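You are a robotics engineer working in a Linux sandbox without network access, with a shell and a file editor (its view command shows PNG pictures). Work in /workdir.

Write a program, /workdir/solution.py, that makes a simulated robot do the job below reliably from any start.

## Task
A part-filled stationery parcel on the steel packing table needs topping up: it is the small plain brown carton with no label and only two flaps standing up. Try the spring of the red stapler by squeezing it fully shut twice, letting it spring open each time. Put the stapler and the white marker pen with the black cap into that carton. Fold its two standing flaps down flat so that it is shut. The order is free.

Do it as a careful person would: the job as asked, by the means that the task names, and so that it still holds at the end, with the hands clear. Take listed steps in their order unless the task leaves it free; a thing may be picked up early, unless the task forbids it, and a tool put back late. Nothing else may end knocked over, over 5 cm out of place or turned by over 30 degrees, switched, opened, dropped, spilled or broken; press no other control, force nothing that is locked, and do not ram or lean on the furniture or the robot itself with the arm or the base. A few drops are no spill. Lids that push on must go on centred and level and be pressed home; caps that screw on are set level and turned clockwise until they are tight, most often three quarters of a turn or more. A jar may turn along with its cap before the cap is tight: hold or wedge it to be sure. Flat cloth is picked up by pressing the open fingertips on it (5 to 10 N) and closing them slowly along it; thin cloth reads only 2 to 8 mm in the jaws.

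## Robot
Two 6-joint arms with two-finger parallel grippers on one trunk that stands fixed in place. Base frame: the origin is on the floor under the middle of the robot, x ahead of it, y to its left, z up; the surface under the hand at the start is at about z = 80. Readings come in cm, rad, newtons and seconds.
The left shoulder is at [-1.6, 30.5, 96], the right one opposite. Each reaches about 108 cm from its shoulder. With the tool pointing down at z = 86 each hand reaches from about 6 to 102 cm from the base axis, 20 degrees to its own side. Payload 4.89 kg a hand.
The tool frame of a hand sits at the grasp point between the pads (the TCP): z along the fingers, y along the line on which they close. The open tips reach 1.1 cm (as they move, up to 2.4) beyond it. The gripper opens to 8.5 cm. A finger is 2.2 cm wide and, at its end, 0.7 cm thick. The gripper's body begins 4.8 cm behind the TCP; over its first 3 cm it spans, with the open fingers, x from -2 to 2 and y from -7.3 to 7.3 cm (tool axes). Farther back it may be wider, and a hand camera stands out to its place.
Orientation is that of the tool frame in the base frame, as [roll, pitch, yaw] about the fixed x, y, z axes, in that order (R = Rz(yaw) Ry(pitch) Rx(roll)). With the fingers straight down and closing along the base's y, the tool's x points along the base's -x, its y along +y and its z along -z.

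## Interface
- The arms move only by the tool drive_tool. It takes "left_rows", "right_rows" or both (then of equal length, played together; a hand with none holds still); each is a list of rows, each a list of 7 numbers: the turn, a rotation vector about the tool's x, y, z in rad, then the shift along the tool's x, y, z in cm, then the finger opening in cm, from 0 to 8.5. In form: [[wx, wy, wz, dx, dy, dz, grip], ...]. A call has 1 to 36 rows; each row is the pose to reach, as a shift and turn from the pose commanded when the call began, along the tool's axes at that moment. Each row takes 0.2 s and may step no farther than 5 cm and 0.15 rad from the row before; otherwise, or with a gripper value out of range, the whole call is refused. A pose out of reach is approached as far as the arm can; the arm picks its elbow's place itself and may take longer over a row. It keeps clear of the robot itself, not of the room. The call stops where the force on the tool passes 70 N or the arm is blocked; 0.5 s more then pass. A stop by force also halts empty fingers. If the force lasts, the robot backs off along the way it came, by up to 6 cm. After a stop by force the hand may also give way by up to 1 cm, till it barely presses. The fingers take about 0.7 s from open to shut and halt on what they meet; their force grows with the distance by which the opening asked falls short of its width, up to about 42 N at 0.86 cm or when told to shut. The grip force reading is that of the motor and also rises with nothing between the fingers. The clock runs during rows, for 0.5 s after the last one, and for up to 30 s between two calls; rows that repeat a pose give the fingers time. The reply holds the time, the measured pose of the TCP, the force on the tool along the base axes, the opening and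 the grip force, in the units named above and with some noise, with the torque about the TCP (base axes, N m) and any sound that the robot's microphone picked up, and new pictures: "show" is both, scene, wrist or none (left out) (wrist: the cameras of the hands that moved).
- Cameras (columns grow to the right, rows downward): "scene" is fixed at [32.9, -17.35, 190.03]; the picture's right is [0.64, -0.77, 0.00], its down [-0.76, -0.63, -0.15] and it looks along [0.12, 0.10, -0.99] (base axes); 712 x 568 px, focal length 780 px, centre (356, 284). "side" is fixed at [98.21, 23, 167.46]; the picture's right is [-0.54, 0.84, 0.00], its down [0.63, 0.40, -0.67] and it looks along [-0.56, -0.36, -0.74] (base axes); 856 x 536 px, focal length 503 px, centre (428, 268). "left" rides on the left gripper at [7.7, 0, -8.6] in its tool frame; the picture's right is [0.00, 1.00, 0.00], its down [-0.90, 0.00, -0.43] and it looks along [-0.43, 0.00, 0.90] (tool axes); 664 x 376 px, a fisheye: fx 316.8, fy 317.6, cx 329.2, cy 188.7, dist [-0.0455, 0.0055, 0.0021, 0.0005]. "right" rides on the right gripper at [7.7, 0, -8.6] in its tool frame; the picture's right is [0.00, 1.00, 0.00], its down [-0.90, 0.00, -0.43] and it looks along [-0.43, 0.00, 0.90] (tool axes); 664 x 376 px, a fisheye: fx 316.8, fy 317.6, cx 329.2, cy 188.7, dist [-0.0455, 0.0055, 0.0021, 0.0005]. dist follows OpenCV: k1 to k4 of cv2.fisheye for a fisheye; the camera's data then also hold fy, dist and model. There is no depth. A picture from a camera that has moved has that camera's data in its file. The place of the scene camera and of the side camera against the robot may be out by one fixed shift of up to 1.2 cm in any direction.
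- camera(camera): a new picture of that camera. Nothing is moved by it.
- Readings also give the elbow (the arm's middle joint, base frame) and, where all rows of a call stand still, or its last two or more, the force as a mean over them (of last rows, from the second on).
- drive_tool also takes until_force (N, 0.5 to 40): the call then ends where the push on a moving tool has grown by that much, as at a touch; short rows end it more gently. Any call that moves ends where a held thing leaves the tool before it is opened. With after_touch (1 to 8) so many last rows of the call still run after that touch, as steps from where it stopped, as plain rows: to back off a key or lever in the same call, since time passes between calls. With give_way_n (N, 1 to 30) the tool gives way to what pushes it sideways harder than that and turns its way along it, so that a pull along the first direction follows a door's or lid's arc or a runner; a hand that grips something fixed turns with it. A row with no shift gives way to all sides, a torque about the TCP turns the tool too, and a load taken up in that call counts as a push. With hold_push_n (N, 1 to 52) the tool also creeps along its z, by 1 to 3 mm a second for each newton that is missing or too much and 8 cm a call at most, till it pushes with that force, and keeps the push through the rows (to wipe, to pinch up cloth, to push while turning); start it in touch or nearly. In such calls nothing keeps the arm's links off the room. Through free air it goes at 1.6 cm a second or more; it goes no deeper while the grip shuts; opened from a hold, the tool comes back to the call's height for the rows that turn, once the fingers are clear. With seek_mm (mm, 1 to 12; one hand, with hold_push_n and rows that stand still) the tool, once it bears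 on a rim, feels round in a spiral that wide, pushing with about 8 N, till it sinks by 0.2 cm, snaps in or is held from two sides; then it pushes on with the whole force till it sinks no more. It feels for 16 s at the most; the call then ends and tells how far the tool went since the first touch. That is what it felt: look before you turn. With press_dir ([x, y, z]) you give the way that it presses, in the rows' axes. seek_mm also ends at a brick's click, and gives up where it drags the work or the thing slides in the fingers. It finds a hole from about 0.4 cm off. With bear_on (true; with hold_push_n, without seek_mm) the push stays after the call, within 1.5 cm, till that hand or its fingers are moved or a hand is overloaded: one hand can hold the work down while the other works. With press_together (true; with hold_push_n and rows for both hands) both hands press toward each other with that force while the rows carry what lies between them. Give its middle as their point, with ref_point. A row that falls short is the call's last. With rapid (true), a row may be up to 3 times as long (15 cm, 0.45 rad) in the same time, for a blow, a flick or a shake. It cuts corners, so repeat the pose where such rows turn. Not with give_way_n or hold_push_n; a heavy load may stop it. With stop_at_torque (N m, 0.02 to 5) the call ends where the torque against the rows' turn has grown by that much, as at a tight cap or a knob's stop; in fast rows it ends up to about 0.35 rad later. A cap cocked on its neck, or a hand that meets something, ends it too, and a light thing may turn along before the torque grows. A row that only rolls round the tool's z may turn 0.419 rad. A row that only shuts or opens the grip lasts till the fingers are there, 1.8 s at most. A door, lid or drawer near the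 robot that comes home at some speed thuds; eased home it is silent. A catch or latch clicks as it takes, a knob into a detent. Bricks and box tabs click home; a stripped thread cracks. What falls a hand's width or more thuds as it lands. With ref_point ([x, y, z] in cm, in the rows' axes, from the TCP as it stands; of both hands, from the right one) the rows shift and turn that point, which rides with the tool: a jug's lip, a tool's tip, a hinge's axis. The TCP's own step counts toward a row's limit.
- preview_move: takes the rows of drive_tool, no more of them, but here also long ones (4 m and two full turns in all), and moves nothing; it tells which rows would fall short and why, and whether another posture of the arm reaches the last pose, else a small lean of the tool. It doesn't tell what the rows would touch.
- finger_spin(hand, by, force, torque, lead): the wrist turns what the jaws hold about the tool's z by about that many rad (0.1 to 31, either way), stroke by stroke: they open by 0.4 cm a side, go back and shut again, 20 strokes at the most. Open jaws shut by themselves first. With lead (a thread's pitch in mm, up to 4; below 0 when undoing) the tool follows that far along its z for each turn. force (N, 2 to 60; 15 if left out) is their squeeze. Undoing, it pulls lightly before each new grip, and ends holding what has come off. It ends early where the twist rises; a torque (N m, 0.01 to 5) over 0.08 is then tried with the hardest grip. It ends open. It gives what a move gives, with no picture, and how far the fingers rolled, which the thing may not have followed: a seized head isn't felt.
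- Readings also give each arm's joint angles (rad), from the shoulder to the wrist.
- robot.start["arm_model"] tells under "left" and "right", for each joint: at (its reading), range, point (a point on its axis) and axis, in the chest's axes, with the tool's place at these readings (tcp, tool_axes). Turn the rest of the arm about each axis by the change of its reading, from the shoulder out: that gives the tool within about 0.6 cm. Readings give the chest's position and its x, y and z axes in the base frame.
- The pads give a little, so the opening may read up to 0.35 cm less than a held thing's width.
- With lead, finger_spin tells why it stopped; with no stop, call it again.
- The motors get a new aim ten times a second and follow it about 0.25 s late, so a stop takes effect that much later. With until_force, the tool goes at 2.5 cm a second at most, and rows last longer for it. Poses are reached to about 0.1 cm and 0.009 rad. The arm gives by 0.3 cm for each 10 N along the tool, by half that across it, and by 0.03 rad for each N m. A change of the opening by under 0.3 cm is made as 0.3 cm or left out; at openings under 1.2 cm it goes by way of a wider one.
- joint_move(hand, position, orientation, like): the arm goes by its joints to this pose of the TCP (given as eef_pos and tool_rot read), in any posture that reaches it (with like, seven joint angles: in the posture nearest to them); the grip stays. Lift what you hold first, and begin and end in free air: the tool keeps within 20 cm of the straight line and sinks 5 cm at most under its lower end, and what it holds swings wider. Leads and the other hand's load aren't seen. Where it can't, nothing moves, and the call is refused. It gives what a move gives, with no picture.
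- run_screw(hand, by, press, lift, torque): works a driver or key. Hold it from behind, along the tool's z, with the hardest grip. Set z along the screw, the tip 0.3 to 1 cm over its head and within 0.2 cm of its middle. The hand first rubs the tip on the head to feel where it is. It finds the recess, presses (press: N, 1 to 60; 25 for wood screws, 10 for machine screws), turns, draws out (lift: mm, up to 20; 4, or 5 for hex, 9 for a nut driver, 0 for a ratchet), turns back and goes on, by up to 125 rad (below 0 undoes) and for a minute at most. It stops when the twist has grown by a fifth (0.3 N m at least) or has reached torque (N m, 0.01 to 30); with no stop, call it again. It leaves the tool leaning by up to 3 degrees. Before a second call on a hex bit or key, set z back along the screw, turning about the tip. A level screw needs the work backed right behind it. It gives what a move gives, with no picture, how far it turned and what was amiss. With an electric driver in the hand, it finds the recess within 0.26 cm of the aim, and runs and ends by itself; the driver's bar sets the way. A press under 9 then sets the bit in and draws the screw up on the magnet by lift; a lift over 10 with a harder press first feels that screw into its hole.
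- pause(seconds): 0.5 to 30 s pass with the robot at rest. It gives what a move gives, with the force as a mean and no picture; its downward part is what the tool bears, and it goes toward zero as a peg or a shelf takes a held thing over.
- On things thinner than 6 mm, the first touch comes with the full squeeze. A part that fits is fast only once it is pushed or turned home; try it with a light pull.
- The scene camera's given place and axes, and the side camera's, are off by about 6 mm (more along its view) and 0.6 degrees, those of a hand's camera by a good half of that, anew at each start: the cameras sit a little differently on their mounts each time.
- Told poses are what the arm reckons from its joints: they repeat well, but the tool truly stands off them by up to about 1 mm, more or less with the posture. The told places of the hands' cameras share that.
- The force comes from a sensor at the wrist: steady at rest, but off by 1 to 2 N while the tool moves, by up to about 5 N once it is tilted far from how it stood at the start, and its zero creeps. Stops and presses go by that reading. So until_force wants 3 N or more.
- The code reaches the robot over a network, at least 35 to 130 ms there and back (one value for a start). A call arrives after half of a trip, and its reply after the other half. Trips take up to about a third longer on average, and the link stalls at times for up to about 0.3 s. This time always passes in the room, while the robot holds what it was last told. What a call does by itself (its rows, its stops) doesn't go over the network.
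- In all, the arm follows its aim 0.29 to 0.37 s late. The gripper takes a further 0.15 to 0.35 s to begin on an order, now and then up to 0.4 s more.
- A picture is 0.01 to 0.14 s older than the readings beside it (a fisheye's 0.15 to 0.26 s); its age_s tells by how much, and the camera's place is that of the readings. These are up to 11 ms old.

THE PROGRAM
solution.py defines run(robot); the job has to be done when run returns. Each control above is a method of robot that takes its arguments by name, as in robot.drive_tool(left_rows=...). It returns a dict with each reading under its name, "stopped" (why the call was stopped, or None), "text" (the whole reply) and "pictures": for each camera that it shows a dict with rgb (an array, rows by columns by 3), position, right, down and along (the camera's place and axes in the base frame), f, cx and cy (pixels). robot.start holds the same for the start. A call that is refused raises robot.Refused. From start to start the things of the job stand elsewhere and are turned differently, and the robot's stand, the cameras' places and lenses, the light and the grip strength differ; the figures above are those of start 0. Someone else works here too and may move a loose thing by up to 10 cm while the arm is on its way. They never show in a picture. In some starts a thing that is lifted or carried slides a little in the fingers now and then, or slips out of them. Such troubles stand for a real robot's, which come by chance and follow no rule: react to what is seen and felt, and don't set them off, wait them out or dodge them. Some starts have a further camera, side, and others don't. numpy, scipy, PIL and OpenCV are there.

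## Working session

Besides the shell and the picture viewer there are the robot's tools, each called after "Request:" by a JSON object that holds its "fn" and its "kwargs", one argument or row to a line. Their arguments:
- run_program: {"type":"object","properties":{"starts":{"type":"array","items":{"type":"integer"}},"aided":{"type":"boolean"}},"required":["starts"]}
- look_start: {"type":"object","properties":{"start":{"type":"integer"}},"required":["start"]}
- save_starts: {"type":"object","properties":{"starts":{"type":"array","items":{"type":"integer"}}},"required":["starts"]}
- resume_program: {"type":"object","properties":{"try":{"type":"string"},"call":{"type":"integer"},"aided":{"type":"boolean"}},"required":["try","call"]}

Start 0 reads:
t: 0.0
left_eef_pos: [38.53, 4.47, 122.54]
left_tool_rot: [-3.141, 0.0, 3.142]
left_contact_force: [0.0, 0.0, 0.0]
left_torque: [0.0, 0.0, 0.0]
left_finger_gap: 8.53
left_gripper_force: 0.1
left_joint angles: [0.583, -0.012, 0.0, 1.37, 1.358, 1.571, 0.585]
left_elbow: [5.21, 41.71, 138.5]
right_eef_pos: [36.42, -30.35, 130.6]
right_tool_rot: [-3.141, 0.0, 3.142]
right_contact_force: [0.0, 0.0, 0.0]
right_torque: [0.0, 0.0, 0.0]
right_finger_gap: 8.53
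right_gripper_force: 0.0
right_joint angles: [-0.058, -0.353, 0.0, 1.419, 1.066, 1.571, -0.058]
right_elbow: [-8.59, -40.39, 135.91]
chest position: [0.01, -0.01, 95.99]
chest axes: [[1.0, 0.0, 0.0], [0.0, 1.0, 0.0], [0.0, 0.0, 1.0]]
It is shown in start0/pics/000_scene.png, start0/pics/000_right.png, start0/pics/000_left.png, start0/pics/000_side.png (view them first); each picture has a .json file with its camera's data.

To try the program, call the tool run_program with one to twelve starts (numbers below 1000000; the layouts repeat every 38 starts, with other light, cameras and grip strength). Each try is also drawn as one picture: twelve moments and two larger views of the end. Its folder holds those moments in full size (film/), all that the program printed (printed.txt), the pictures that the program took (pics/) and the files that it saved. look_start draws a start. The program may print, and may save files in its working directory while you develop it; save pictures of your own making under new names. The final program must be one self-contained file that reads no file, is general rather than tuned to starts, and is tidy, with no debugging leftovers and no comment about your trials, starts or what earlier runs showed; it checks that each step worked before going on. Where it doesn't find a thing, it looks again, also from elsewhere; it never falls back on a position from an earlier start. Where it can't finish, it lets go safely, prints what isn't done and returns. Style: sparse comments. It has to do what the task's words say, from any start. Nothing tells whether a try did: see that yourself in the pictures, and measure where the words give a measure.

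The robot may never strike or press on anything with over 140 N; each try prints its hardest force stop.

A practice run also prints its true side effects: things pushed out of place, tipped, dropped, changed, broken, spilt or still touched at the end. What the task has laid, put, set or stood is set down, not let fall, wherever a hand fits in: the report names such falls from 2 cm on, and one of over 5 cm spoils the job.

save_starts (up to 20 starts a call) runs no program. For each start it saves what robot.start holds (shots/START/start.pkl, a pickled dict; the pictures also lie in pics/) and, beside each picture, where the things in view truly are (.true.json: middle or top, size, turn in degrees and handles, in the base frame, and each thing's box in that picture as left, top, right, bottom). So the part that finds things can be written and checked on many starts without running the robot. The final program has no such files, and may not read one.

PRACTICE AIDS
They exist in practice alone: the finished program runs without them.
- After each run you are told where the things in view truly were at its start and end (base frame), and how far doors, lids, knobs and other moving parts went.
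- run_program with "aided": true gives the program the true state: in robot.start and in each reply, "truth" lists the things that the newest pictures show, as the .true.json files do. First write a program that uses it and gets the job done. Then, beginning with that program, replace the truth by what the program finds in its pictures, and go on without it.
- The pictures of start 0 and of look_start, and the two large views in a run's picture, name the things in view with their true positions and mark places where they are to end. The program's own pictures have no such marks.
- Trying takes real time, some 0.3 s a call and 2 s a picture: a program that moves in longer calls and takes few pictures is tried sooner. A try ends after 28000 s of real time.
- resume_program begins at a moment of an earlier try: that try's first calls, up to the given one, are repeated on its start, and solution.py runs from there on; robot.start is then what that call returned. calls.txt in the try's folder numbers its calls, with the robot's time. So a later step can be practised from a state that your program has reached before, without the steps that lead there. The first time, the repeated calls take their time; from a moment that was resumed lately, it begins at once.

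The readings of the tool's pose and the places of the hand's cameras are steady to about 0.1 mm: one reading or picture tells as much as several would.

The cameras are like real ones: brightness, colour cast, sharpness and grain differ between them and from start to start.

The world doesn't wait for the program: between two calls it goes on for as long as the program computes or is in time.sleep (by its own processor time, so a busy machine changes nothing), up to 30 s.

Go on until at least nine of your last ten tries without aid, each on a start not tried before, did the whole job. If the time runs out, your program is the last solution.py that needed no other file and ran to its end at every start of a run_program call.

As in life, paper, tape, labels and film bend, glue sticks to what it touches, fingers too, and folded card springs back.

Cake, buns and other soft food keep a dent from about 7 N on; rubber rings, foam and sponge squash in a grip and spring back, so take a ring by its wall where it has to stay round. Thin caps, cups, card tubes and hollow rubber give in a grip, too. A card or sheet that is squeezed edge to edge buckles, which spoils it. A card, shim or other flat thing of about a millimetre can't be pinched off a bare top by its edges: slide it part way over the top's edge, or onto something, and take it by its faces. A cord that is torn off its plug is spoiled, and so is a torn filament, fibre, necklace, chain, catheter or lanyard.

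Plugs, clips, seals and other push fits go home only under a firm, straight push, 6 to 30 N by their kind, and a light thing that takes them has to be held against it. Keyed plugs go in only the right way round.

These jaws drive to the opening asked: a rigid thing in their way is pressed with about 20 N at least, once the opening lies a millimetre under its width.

```bash
cd /workdir; ls -laR . | head -50; cat start0/pics/*.json; nproc; free -g; python3 -c "import cv2, scipy, numpy; print(cv2.__version__, scipy.__version__, numpy.__version__)"; pip list 2>/dev/null
```

```text
.:
total 16
drwxr-xr-x  4 agent agent 4096 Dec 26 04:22 .
drwxr-xr-x 22 root  root  4096 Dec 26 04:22 ..
drwxr-xr-x  2 agent agent 4096 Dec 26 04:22 pics
drwxr-xr-x  3 agent agent 4096 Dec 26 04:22 start0

./pics:
total 8
drwxr-xr-x 2 agent agent 4096 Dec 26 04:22 .
drwxr-xr-x 4 agent agent 4096 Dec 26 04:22 ..

./start0:
total 12
drwxr-xr-x 3 agent agent 4096 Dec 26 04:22 .
drwxr-xr-x 4 agent agent 4096 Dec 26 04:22 ..
drwxr-xr-x 2 agent agent 4096 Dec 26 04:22 pics

./start0/pics:
total 1872
drwxr-xr-x 2 agent agent   4096 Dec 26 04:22 .
drwxr-xr-x 3 agent agent   4096 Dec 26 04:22 ..
-rw-r--r-- 1 agent agent    266 Jan  1  1970 000_left.json
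-rw-r--r-- 1 agent agent 331139 Jan  1  1970 000_left.png
-rw-r--r-- 1 agent agent    270 Jan  1  1970 000_right.json
-rw-r--r-- 1 agent agent 351020 Jan  1  1970 000_right.png
-rw-r--r-- 1 agent agent    193 Jan  1  1970 000_scene.json
-rw-r--r-- 1 agent agent 551570 Jan  1  1970 000_scene.png
-rw-r--r-- 1 agent agent    195 Jan  1  1970 000_side.json
-rw-r--r-- 1 agent agent 655097 Jan  1  1970 000_side.png
{"position": [30.8, 4.55, 131.21], "right": [-0.0002, 1.0, 0.0007], "down": [0.902, -0.0002, 0.4316], "along": [0.4316, 0.0008, -0.902], "f": 316.8, "cx": 329.2, "cy": 188.7, "fy": 317.6, "dist": [-0.0455, 0.0055, 0.0021, 0.0005], "model": "fisheye", "age_s": 0.236}{"position": [28.72, -30.47, 139.18], "right": [0.0002, 1.0, 0.0002], "down": [0.9022, -0.0002, 0.4315], "along": [0.4315, 0.0002, -0.9022], "f": 316.8, "cx": 329.2, "cy": 188.7, "fy": 317.6, "dist": [-0.0455, 0.0055, 0.0021, 0.0005], "model": "fisheye", "age_s": 0.185}{"position": [32.9, -17.35, 190.03], "right": [0.641, -0.7675, 0.0], "down": [-0.7587, -0.6336, -0.1513], "along": [0.1161, 0.097, -0.9885], "f": 780.3, "cx": 356.0, "cy": 284.0, "age_s": 0.04}{"position": [98.21, 23.0, 167.46], "right": [-0.5387, 0.8425, 0.0], "down": [0.6265, 0.4006, -0.6686], "along": [-0.5633, -0.3602, -0.7436], "f": 503.2, "cx": 428.0, "cy": 268.0, "age_s": 0.029}2
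               total        used        free      shared  buff/cache   available
Mem:               3           0           3           0           0           3
Swap:              0           0           0
4.12.0 1.16.1 2.3.5
```

View /workdir/start0/pics/000_scene.png

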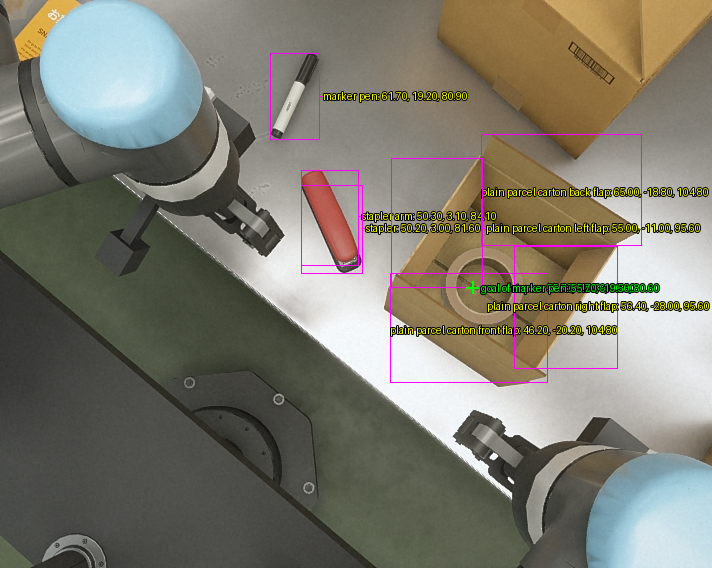

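View /workdir/start0/pics/000_side.png

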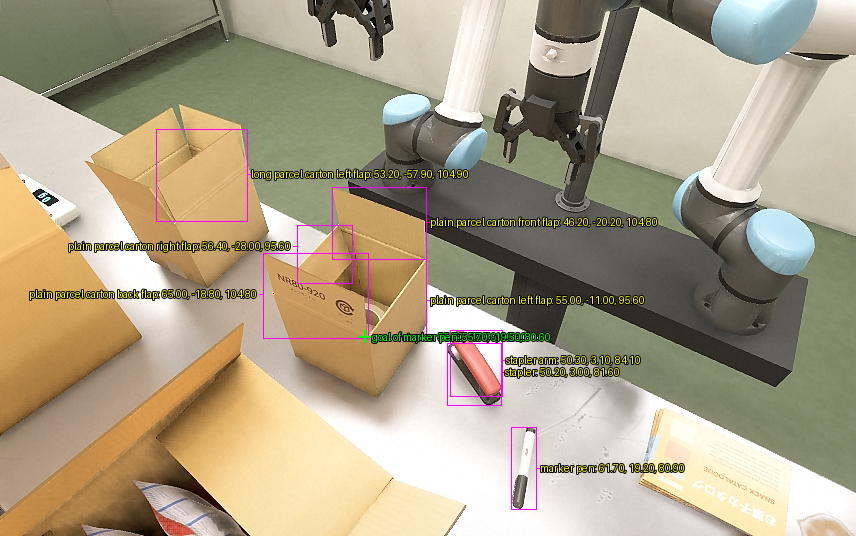

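View /workdir/start0/pics/000_left.png

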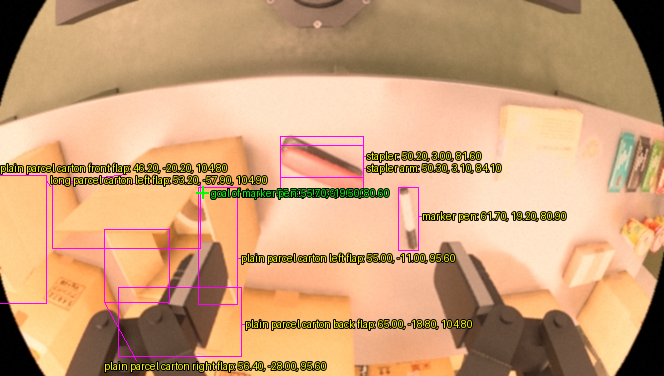

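View /workdir/start0/pics/000_right.png

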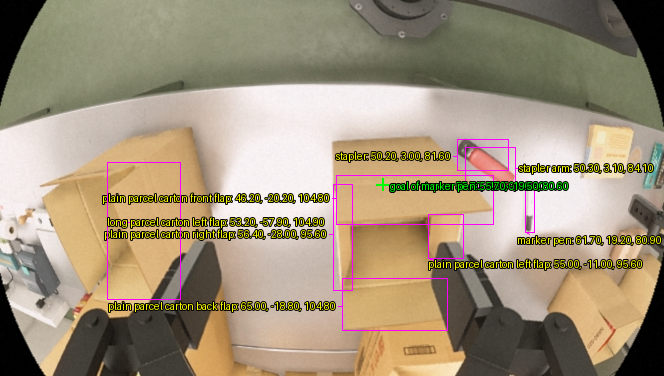

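Request:
{"fn": "save_starts", "kwargs": {
  "starts": [0,1,2,3,4,5,6,7,8,9,10,11,12,13,14,15,16,17,18,19]
}}

```text
shots/0: start.pkl, pics/000_scene.true.json, pics/000_right.true.json, pics/000_left.true.json, pics/000_side.true.json
shots/1: start.pkl, pics/000_scene.true.json, pics/000_right.true.json, pics/000_left.true.json, pics/000_side.true.json
shots/2: start.pkl, pics/000_scene.true.json, pics/000_right.true.json, pics/000_left.true.json, pics/000_side.true.json
shots/3: start.pkl, pics/000_scene.true.json, pics/000_right.true.json, pics/000_left.true.json, pics/000_side.true.json
shots/4: start.pkl, pics/000_scene.true.json, pics/000_right.true.json, pics/000_left.true.json, pics/000_side.true.json
shots/5: start.pkl, pics/000_scene.true.json, pics/000_right.true.json, pics/000_left.true.json, pics/000_side.true.json
start 6: the simulator could not run this start; take another
shots/7: start.pkl, pics/000_scene.true.json, pics/000_right.true.json, pics/000_left.true.json, pics/000_side.true.json
shots/8: start.pkl, pics/000_scene.true.json, pics/000_right.true.json, pics/000_left.true.json, pics/000_side.true.json
shots/9: start.pkl, pics/000_scene.true.json, pics/000_right.true.json, pics/000_left.true.json, pics/000_side.true.json
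shots/10: start.pkl, pics/000_scene.true.json, pics/000_right.true.json, pics/000_left.true.json, pics/000_side.true.json
shots/11: start.pkl, pics/000_scene.true.json, pics/000_right.true.json, pics/000_left.true.json, pics/000_side.true.json
shots/12: start.pkl, pics/000_scene.true.json, pics/000_right.true.json, pics/000_left.true.json, pics/000_side.true.json
shots/13: start.pkl, pics/000_scene.true.json, pics/000_right.true.json, pics/000_left.true.json, pics/000_side.true.json
shots/14: start.pkl, pics/000_scene.true.json, pics/000_right.true.json, pics/000_left.true.json, pics/000_side.true.json
shots/15: start.pkl, pics/000_scene.true.json, pics/000_right.true.json, pics/000_left.true.json, pics/000_side.true.json
shots/16: start.pkl, pics/000_scene.true.json, pics/000_right.true.json, pics/000_left.true.json, pics/000_side.true.json
shots/17: start.pkl, pics/000_scene.true.json, pics/000_right.true.json, pics/000_left.true.json, pics/000_side.true.json
shots/18: start.pkl, pics/000_scene.true.json, pics/000_right.true.json, pics/000_left.true.json, pics/000_side.true.json
shots/19: start.pkl, pics/000_scene.true.json, pics/000_right.true.json, pics/000_left.true.json, pics/000_side.true.json
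```

Request:
{"fn": "save_starts", "kwargs": {
  "starts": [20,21,22,23,24,25,26,27,28,29,30,31,32,33,34,35,36,37,44,38]
}}

```text
shots/20: start.pkl, pics/000_scene.true.json, pics/000_right.true.json, pics/000_left.true.json, pics/000_side.true.json
shots/21: start.pkl, pics/000_scene.true.json, pics/000_right.true.json, pics/000_left.true.json, pics/000_side.true.json
shots/22: start.pkl, pics/000_scene.true.json, pics/000_right.true.json, pics/000_left.true.json, pics/000_side.true.json
shots/23: start.pkl, pics/000_scene.true.json, pics/000_right.true.json, pics/000_left.true.json, pics/000_side.true.json
shots/24: start.pkl, pics/000_scene.true.json, pics/000_right.true.json, pics/000_left.true.json, pics/000_side.true.json
shots/25: start.pkl, pics/000_scene.true.json, pics/000_right.true.json, pics/000_left.true.json, pics/000_side.true.json
shots/26: start.pkl, pics/000_scene.true.json, pics/000_right.true.json, pics/000_left.true.json, pics/000_side.true.json
shots/27: start.pkl, pics/000_scene.true.json, pics/000_right.true.json, pics/000_left.true.json, pics/000_side.true.json
shots/28: start.pkl, pics/000_scene.true.json, pics/000_right.true.json, pics/000_left.true.json, pics/000_side.true.json
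shots/29: start.pkl, pics/000_scene.true.json, pics/000_right.true.json, pics/000_left.true.json, pics/000_side.true.json
shots/30: start.pkl, pics/000_scene.true.json, pics/000_right.true.json, pics/000_left.true.json, pics/000_side.true.json
shots/31: start.pkl, pics/000_scene.true.json, pics/000_right.true.json, pics/000_left.true.json, pics/000_side.true.json
shots/32: start.pkl, pics/000_scene.true.json, pics/000_right.true.json, pics/000_left.true.json, pics/000_side.true.json
shots/33: start.pkl, pics/000_scene.true.json, pics/000_right.true.json, pics/000_left.true.json, pics/000_side.true.json
shots/34: start.pkl, pics/000_scene.true.json, pics/000_right.true.json, pics/000_left.true.json, pics/000_side.true.json
shots/35: start.pkl, pics/000_scene.true.json, pics/000_right.true.json, pics/000_left.true.json, pics/000_side.true.json
shots/36: start.pkl, pics/000_scene.true.json, pics/000_right.true.json, pics/000_left.true.json, pics/000_side.true.json
shots/37: start.pkl, pics/000_scene.true.json, pics/000_right.true.json, pics/000_left.true.json, pics/000_side.true.json
start 44: the simulator could not run this start; take another
shots/38: start.pkl, pics/000_scene.true.json, pics/000_right.true.json, pics/000_left.true.json, pics/000_side.true.json
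```

```bash
cd /workdir; ls shots/0 shots/0/pics; cat shots/0/pics/000_scene.true.json; echo; python3 -c "
import pickle
d=pickle.load(open('shots/0/start.pkl','rb'))
for k,v in d.items():
    if k=='pictures':
        for c,p in v.items(): print(c,{a:(b if a!='rgb' else b.shape) for a,b in p.items()})
    else: print(k,v)
"
```

```text
shots/0:
pics
start.pkl

shots/0/pics:
000_left.json
000_left.png
000_left.true.json
000_right.json
000_right.png
000_right.true.json
000_scene.json
000_scene.png
000_scene.true.json
000_side.json
000_side.png
000_side.true.json
{"time_s": 0.0, "things": [{"name": "stapler arm", "centre": [50.3, 3.1, 84.1], "handles": [[48.4, -0.6, 85.6]], "moves": "turns", "axis": [0.89, -0.46, 0.0], "pivot": [52.9, 8.2, 82.4], "now": -0.0, "shut_open": [0.0, 9.0], "box": [301, 170, 358, 265]}, {"name": "stapler", "centre": [50.2, 3.0, 81.6], "size": [15.0, 3.8, 3.2], "yaw": 63.0, "tilt": 0, "foot_top_z": [80.0, 83.2], "box": [301, 185, 362, 273]}, {"name": "plain parcel carton", "top": [55.7, -19.5, 80.6], "size": [18.2, 18.4], "yaw": -86.0}, {"name": "marker pen", "centre": [61.7, 19.2, 80.9], "size": [13.5, 2.0, 1.8], "yaw": 16.0, "tilt": 0, "foot_top_z": [80.0, 81.8], "box": [270, 53, 319, 139]}, {"name": "plain parcel carton front flap", "centre": [46.2, -20.2, 104.8], "handles": [[46.3, -20.2, 108.2]], "moves": "turns", "axis": [-0.08, 1.0, 0.0], "pivot": [46.1, -20.2, 99.9], "now": 1.7, "shut_open": [90.0, -10.0], "box": [390, 273, 547, 382]}, {"name": "plain parcel carton back flap", "centre": [65.0, -18.8, 104.8], "handles": [[64.8, -18.8, 108.2]], "moves": "turns", "axis": [0.08, -1.0, 0.0], "pivot": [65.3, -18.8, 99.9], "now": 3.4, "shut_open": [90.0, -10.0], "box": [481, 134, 641, 245]}, {"name": "plain parcel carton left flap", "centre": [55.0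, -11.0, 95.6], "handles": [[55.1, -11.6, 92.4]], "moves": "turns", "axis": [1.0, 0.08, 0.0], "pivot": [55.0, -10.0, 100.2], "now": 168.0, "shut_open": [90.0, -10.0], "box": [391, 158, 482, 287]}, {"name": "plain parcel carton right flap", "centre": [56.4, -28.0, 95.6], "handles": [[56.3, -27.4, 92.4]], "moves": "turns", "axis": [-1.0, -0.08, 0.0], "pivot": [56.4, -29.0, 100.2], "now": 168.0, "shut_open": [90.0, -10.0], "box": [514, 246, 617, 368]}, {"name": "long parcel carton left flap", "centre": [53.2, -57.9, 104.9], "handles": [[53.2, -58.0, 108.2]], "moves": "turns", "axis": [1.0, 0.08, 0.0], "pivot": [53.2, -57.8, 100.2], "now": 1.4, "shut_open": [90.0, -10.0]}]}
stopped None
text t: 0.0
left_eef_pos: [38.53, 4.47, 122.54]
left_tool_rot: [-3.141, 0.0, 3.142]
left_contact_force: [0.0, 0.0, 0.0]
left_torque: [0.0, 0.0, 0.0]
left_finger_gap: 8.53
left_gripper_force: 0.1
left_joint angles: [0.583, -0.012, 0.0, 1.37, 1.358, 1.571, 0.585]
left_elbow: [5.21, 41.71, 138.5]
right_eef_pos: [36.42, -30.35, 130.6]
right_tool_rot: [-3.141, 0.0, 3.142]
right_contact_force: [0.0, 0.0, 0.0]
right_torque: [0.0, 0.0, 0.0]
right_finger_gap: 8.53
right_gripper_force: 0.0
right_joint angles: [-0.058, -0.353, 0.0, 1.419, 1.066, 1.571, -0.058]
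right_elbow: [-8.59, -40.39, 135.91]
chest position: [0.01, -0.01, 95.99]
chest axes: [[1.0, 0.0, 0.0], [0.0, 1.0, 0.0], [0.0, 0.0, 1.0]]
t 0.0
left_eef_pos [38.53, 4.47, 122.54]
left_tool_rot [-3.141, 0.0, 3.142]
left_contact_force [0.0, 0.0, 0.0]
left_torque [0.0, 0.0, 0.0]
left_finger_gap 8.53
left_gripper_force 0.1
left_joint angles [0.583, -0.012, 0.0, 1.37, 1.358, 1.571, 0.585]
left_elbow [5.21, 41.71, 138.5]
right_eef_pos [36.42, -30.35, 130.6]
right_tool_rot [-3.141, 0.0, 3.142]
right_contact_force [0.0, 0.0, 0.0]
right_torque [0.0, 0.0, 0.0]
right_finger_gap 8.53
right_gripper_force 0.0
right_joint angles [-0.058, -0.353, 0.0, 1.419, 1.066, 1.571, -0.058]
right_elbow [-8.59, -40.39, 135.91]
chest position [0.01, -0.01, 95.99]
chest axes [[1.0, 0.0, 0.0], [0.0, 1.0, 0.0], [0.0, 0.0, 1.0]]
scene {'position': array([ 32.9 , -17.35, 190.03]), 'right': array([ 0.641 , -0.7675,  0.    ]), 'down': array([-0.7587, -0.6336, -0.1513]), 'along': array([ 0.1161,  0.097 , -0.9885]), 'f': 780.3, 'cx': 356.0, 'cy': 284.0, 'age_s': 0.04, 'rgb': (568, 712, 3)}
right {'position': array([ 28.72, -30.47, 139.18]), 'right': array([2.e-04, 1.e+00, 2.e-04]), 'down': array([ 9.022e-01, -2.000e-04,  4.315e-01]), 'along': array([ 4.315e-01,  2.000e-04, -9.022e-01]), 'f': 316.8, 'cx': 329.2, 'cy': 188.7, 'fy': 317.6, 'dist': array([-0.0455,  0.0055,  0.0021,  0.0005]), 'model': 'fisheye', 'age_s': 0.185, 'rgb': (376, 664, 3)}
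left {'position': array([ 30.8 ,   4.55, 131.21]), 'right': array([-2.e-04,  1.e+00,  7.e-04]), 'down': array([ 9.020e-01, -2.000e-04,  4.316e-01]), 'along': array([ 4.316e-01,  8.000e-04, -9.020e-01]), 'f': 316.8, 'cx': 329.2, 'cy': 188.7, 'fy': 317.6, 'dist': array([-0.0455,  0.0055,  0.0021,  0.0005]), 'model': 'fisheye', 'age_s': 0.236, 'rgb': (376, 664, 3)}
side {'position': array([ 98.21,  23.  , 167.46]), 'right': array([-0.5387,  0.8425,  0.    ]), 'down': array([ 0.6265,  0.4006, -0.6686]), 'along': array([-0.5633, -0.3602, -0.7436]), 'f': 503.2, 'cx': 428.0, 'cy': 268.0, 'age_s': 0.029, 'rgb': (536, 856, 3)}
arm_model {'left': {'at': [0.58329, -0.01169, 0.0, 1.37026, 1.35839, 1.57097, 0.58399], 'range': [[-2.96706, 2.96706], [-1.65806, 1.95477], [0.0, 0.0], [0.03491, 2.86234], [-1.15192, 4.76475], [-2.96706, 2.96706], [-3.05433, 3.05433]], 'point': [[6.0, 42.0, 0.0], [-1.6, 30.48, 0.0], [-1.6, 30.48, 0.0], [5.2, 41.69, 42.5], [37.19, 20.58, 50.75], [30.19, 9.98, 50.75], [38.54, 4.48, 40.75]], 'axis': [[0.0, 0.0, -1.0], [0.5508, 0.8346, 0.0], [0.0, 0.0, 0.0], [0.5508, 0.8346, 0.0], [-0.5508, -0.8346, 0.0], [0.8346, -0.5508, -0.0002], [0.0001, -0.0002, 1.0]], 'slides': [False, False, False, False, False, False, False], 'tcp': [38.54, 4.48, 26.55], 'tool_axes': [[-1.0, -0.0007, 0.0001], [-0.0007, 1.0, 0.0002], [-0.0001, 0.0002, -1.0]]}, 'right': {'at': [-0.05829, -0.35168, 0.0, 1.41913, 1.06692, 1.57132, -0.05829], 'range': [[-2.96706, 2.96706], [-1.65806, 1.95477], [0.0, 0.0], [0.03491, 2.86234], [-1.15192, 4.76475], [-2.96706, 2.96706], [-3.05433, 3.05433]], 'point': [[6.0, -42.0, 0.0], [6.8, -28.22, 0.0], [6.8, -28.22, 0.0], [-8.58, -40.45, 39.9], [25.7, -42.45, 58.81], [26.44, -29.77, 58.81], [36.42, -30.36, 48.81]], 'axis': [[0.0, 0.0, 1.0], [0.0583, 0.9983,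 0.0], [0.0, 0.0, 0.0], [0.0583, 0.9983, 0.0], [-0.0583, -0.9983, 0.0], [-0.9983, 0.0583, 0.0005], [-0.0005, -0.0005, -1.0]], 'slides': [False, False, False, False, False, False, False], 'tcp': [36.41, -30.36, 34.6], 'tool_axes': [[-1.0, 0.0, 0.0005], [0.0, 1.0, -0.0005], [-0.0005, -0.0005, -1.0]]}}
```

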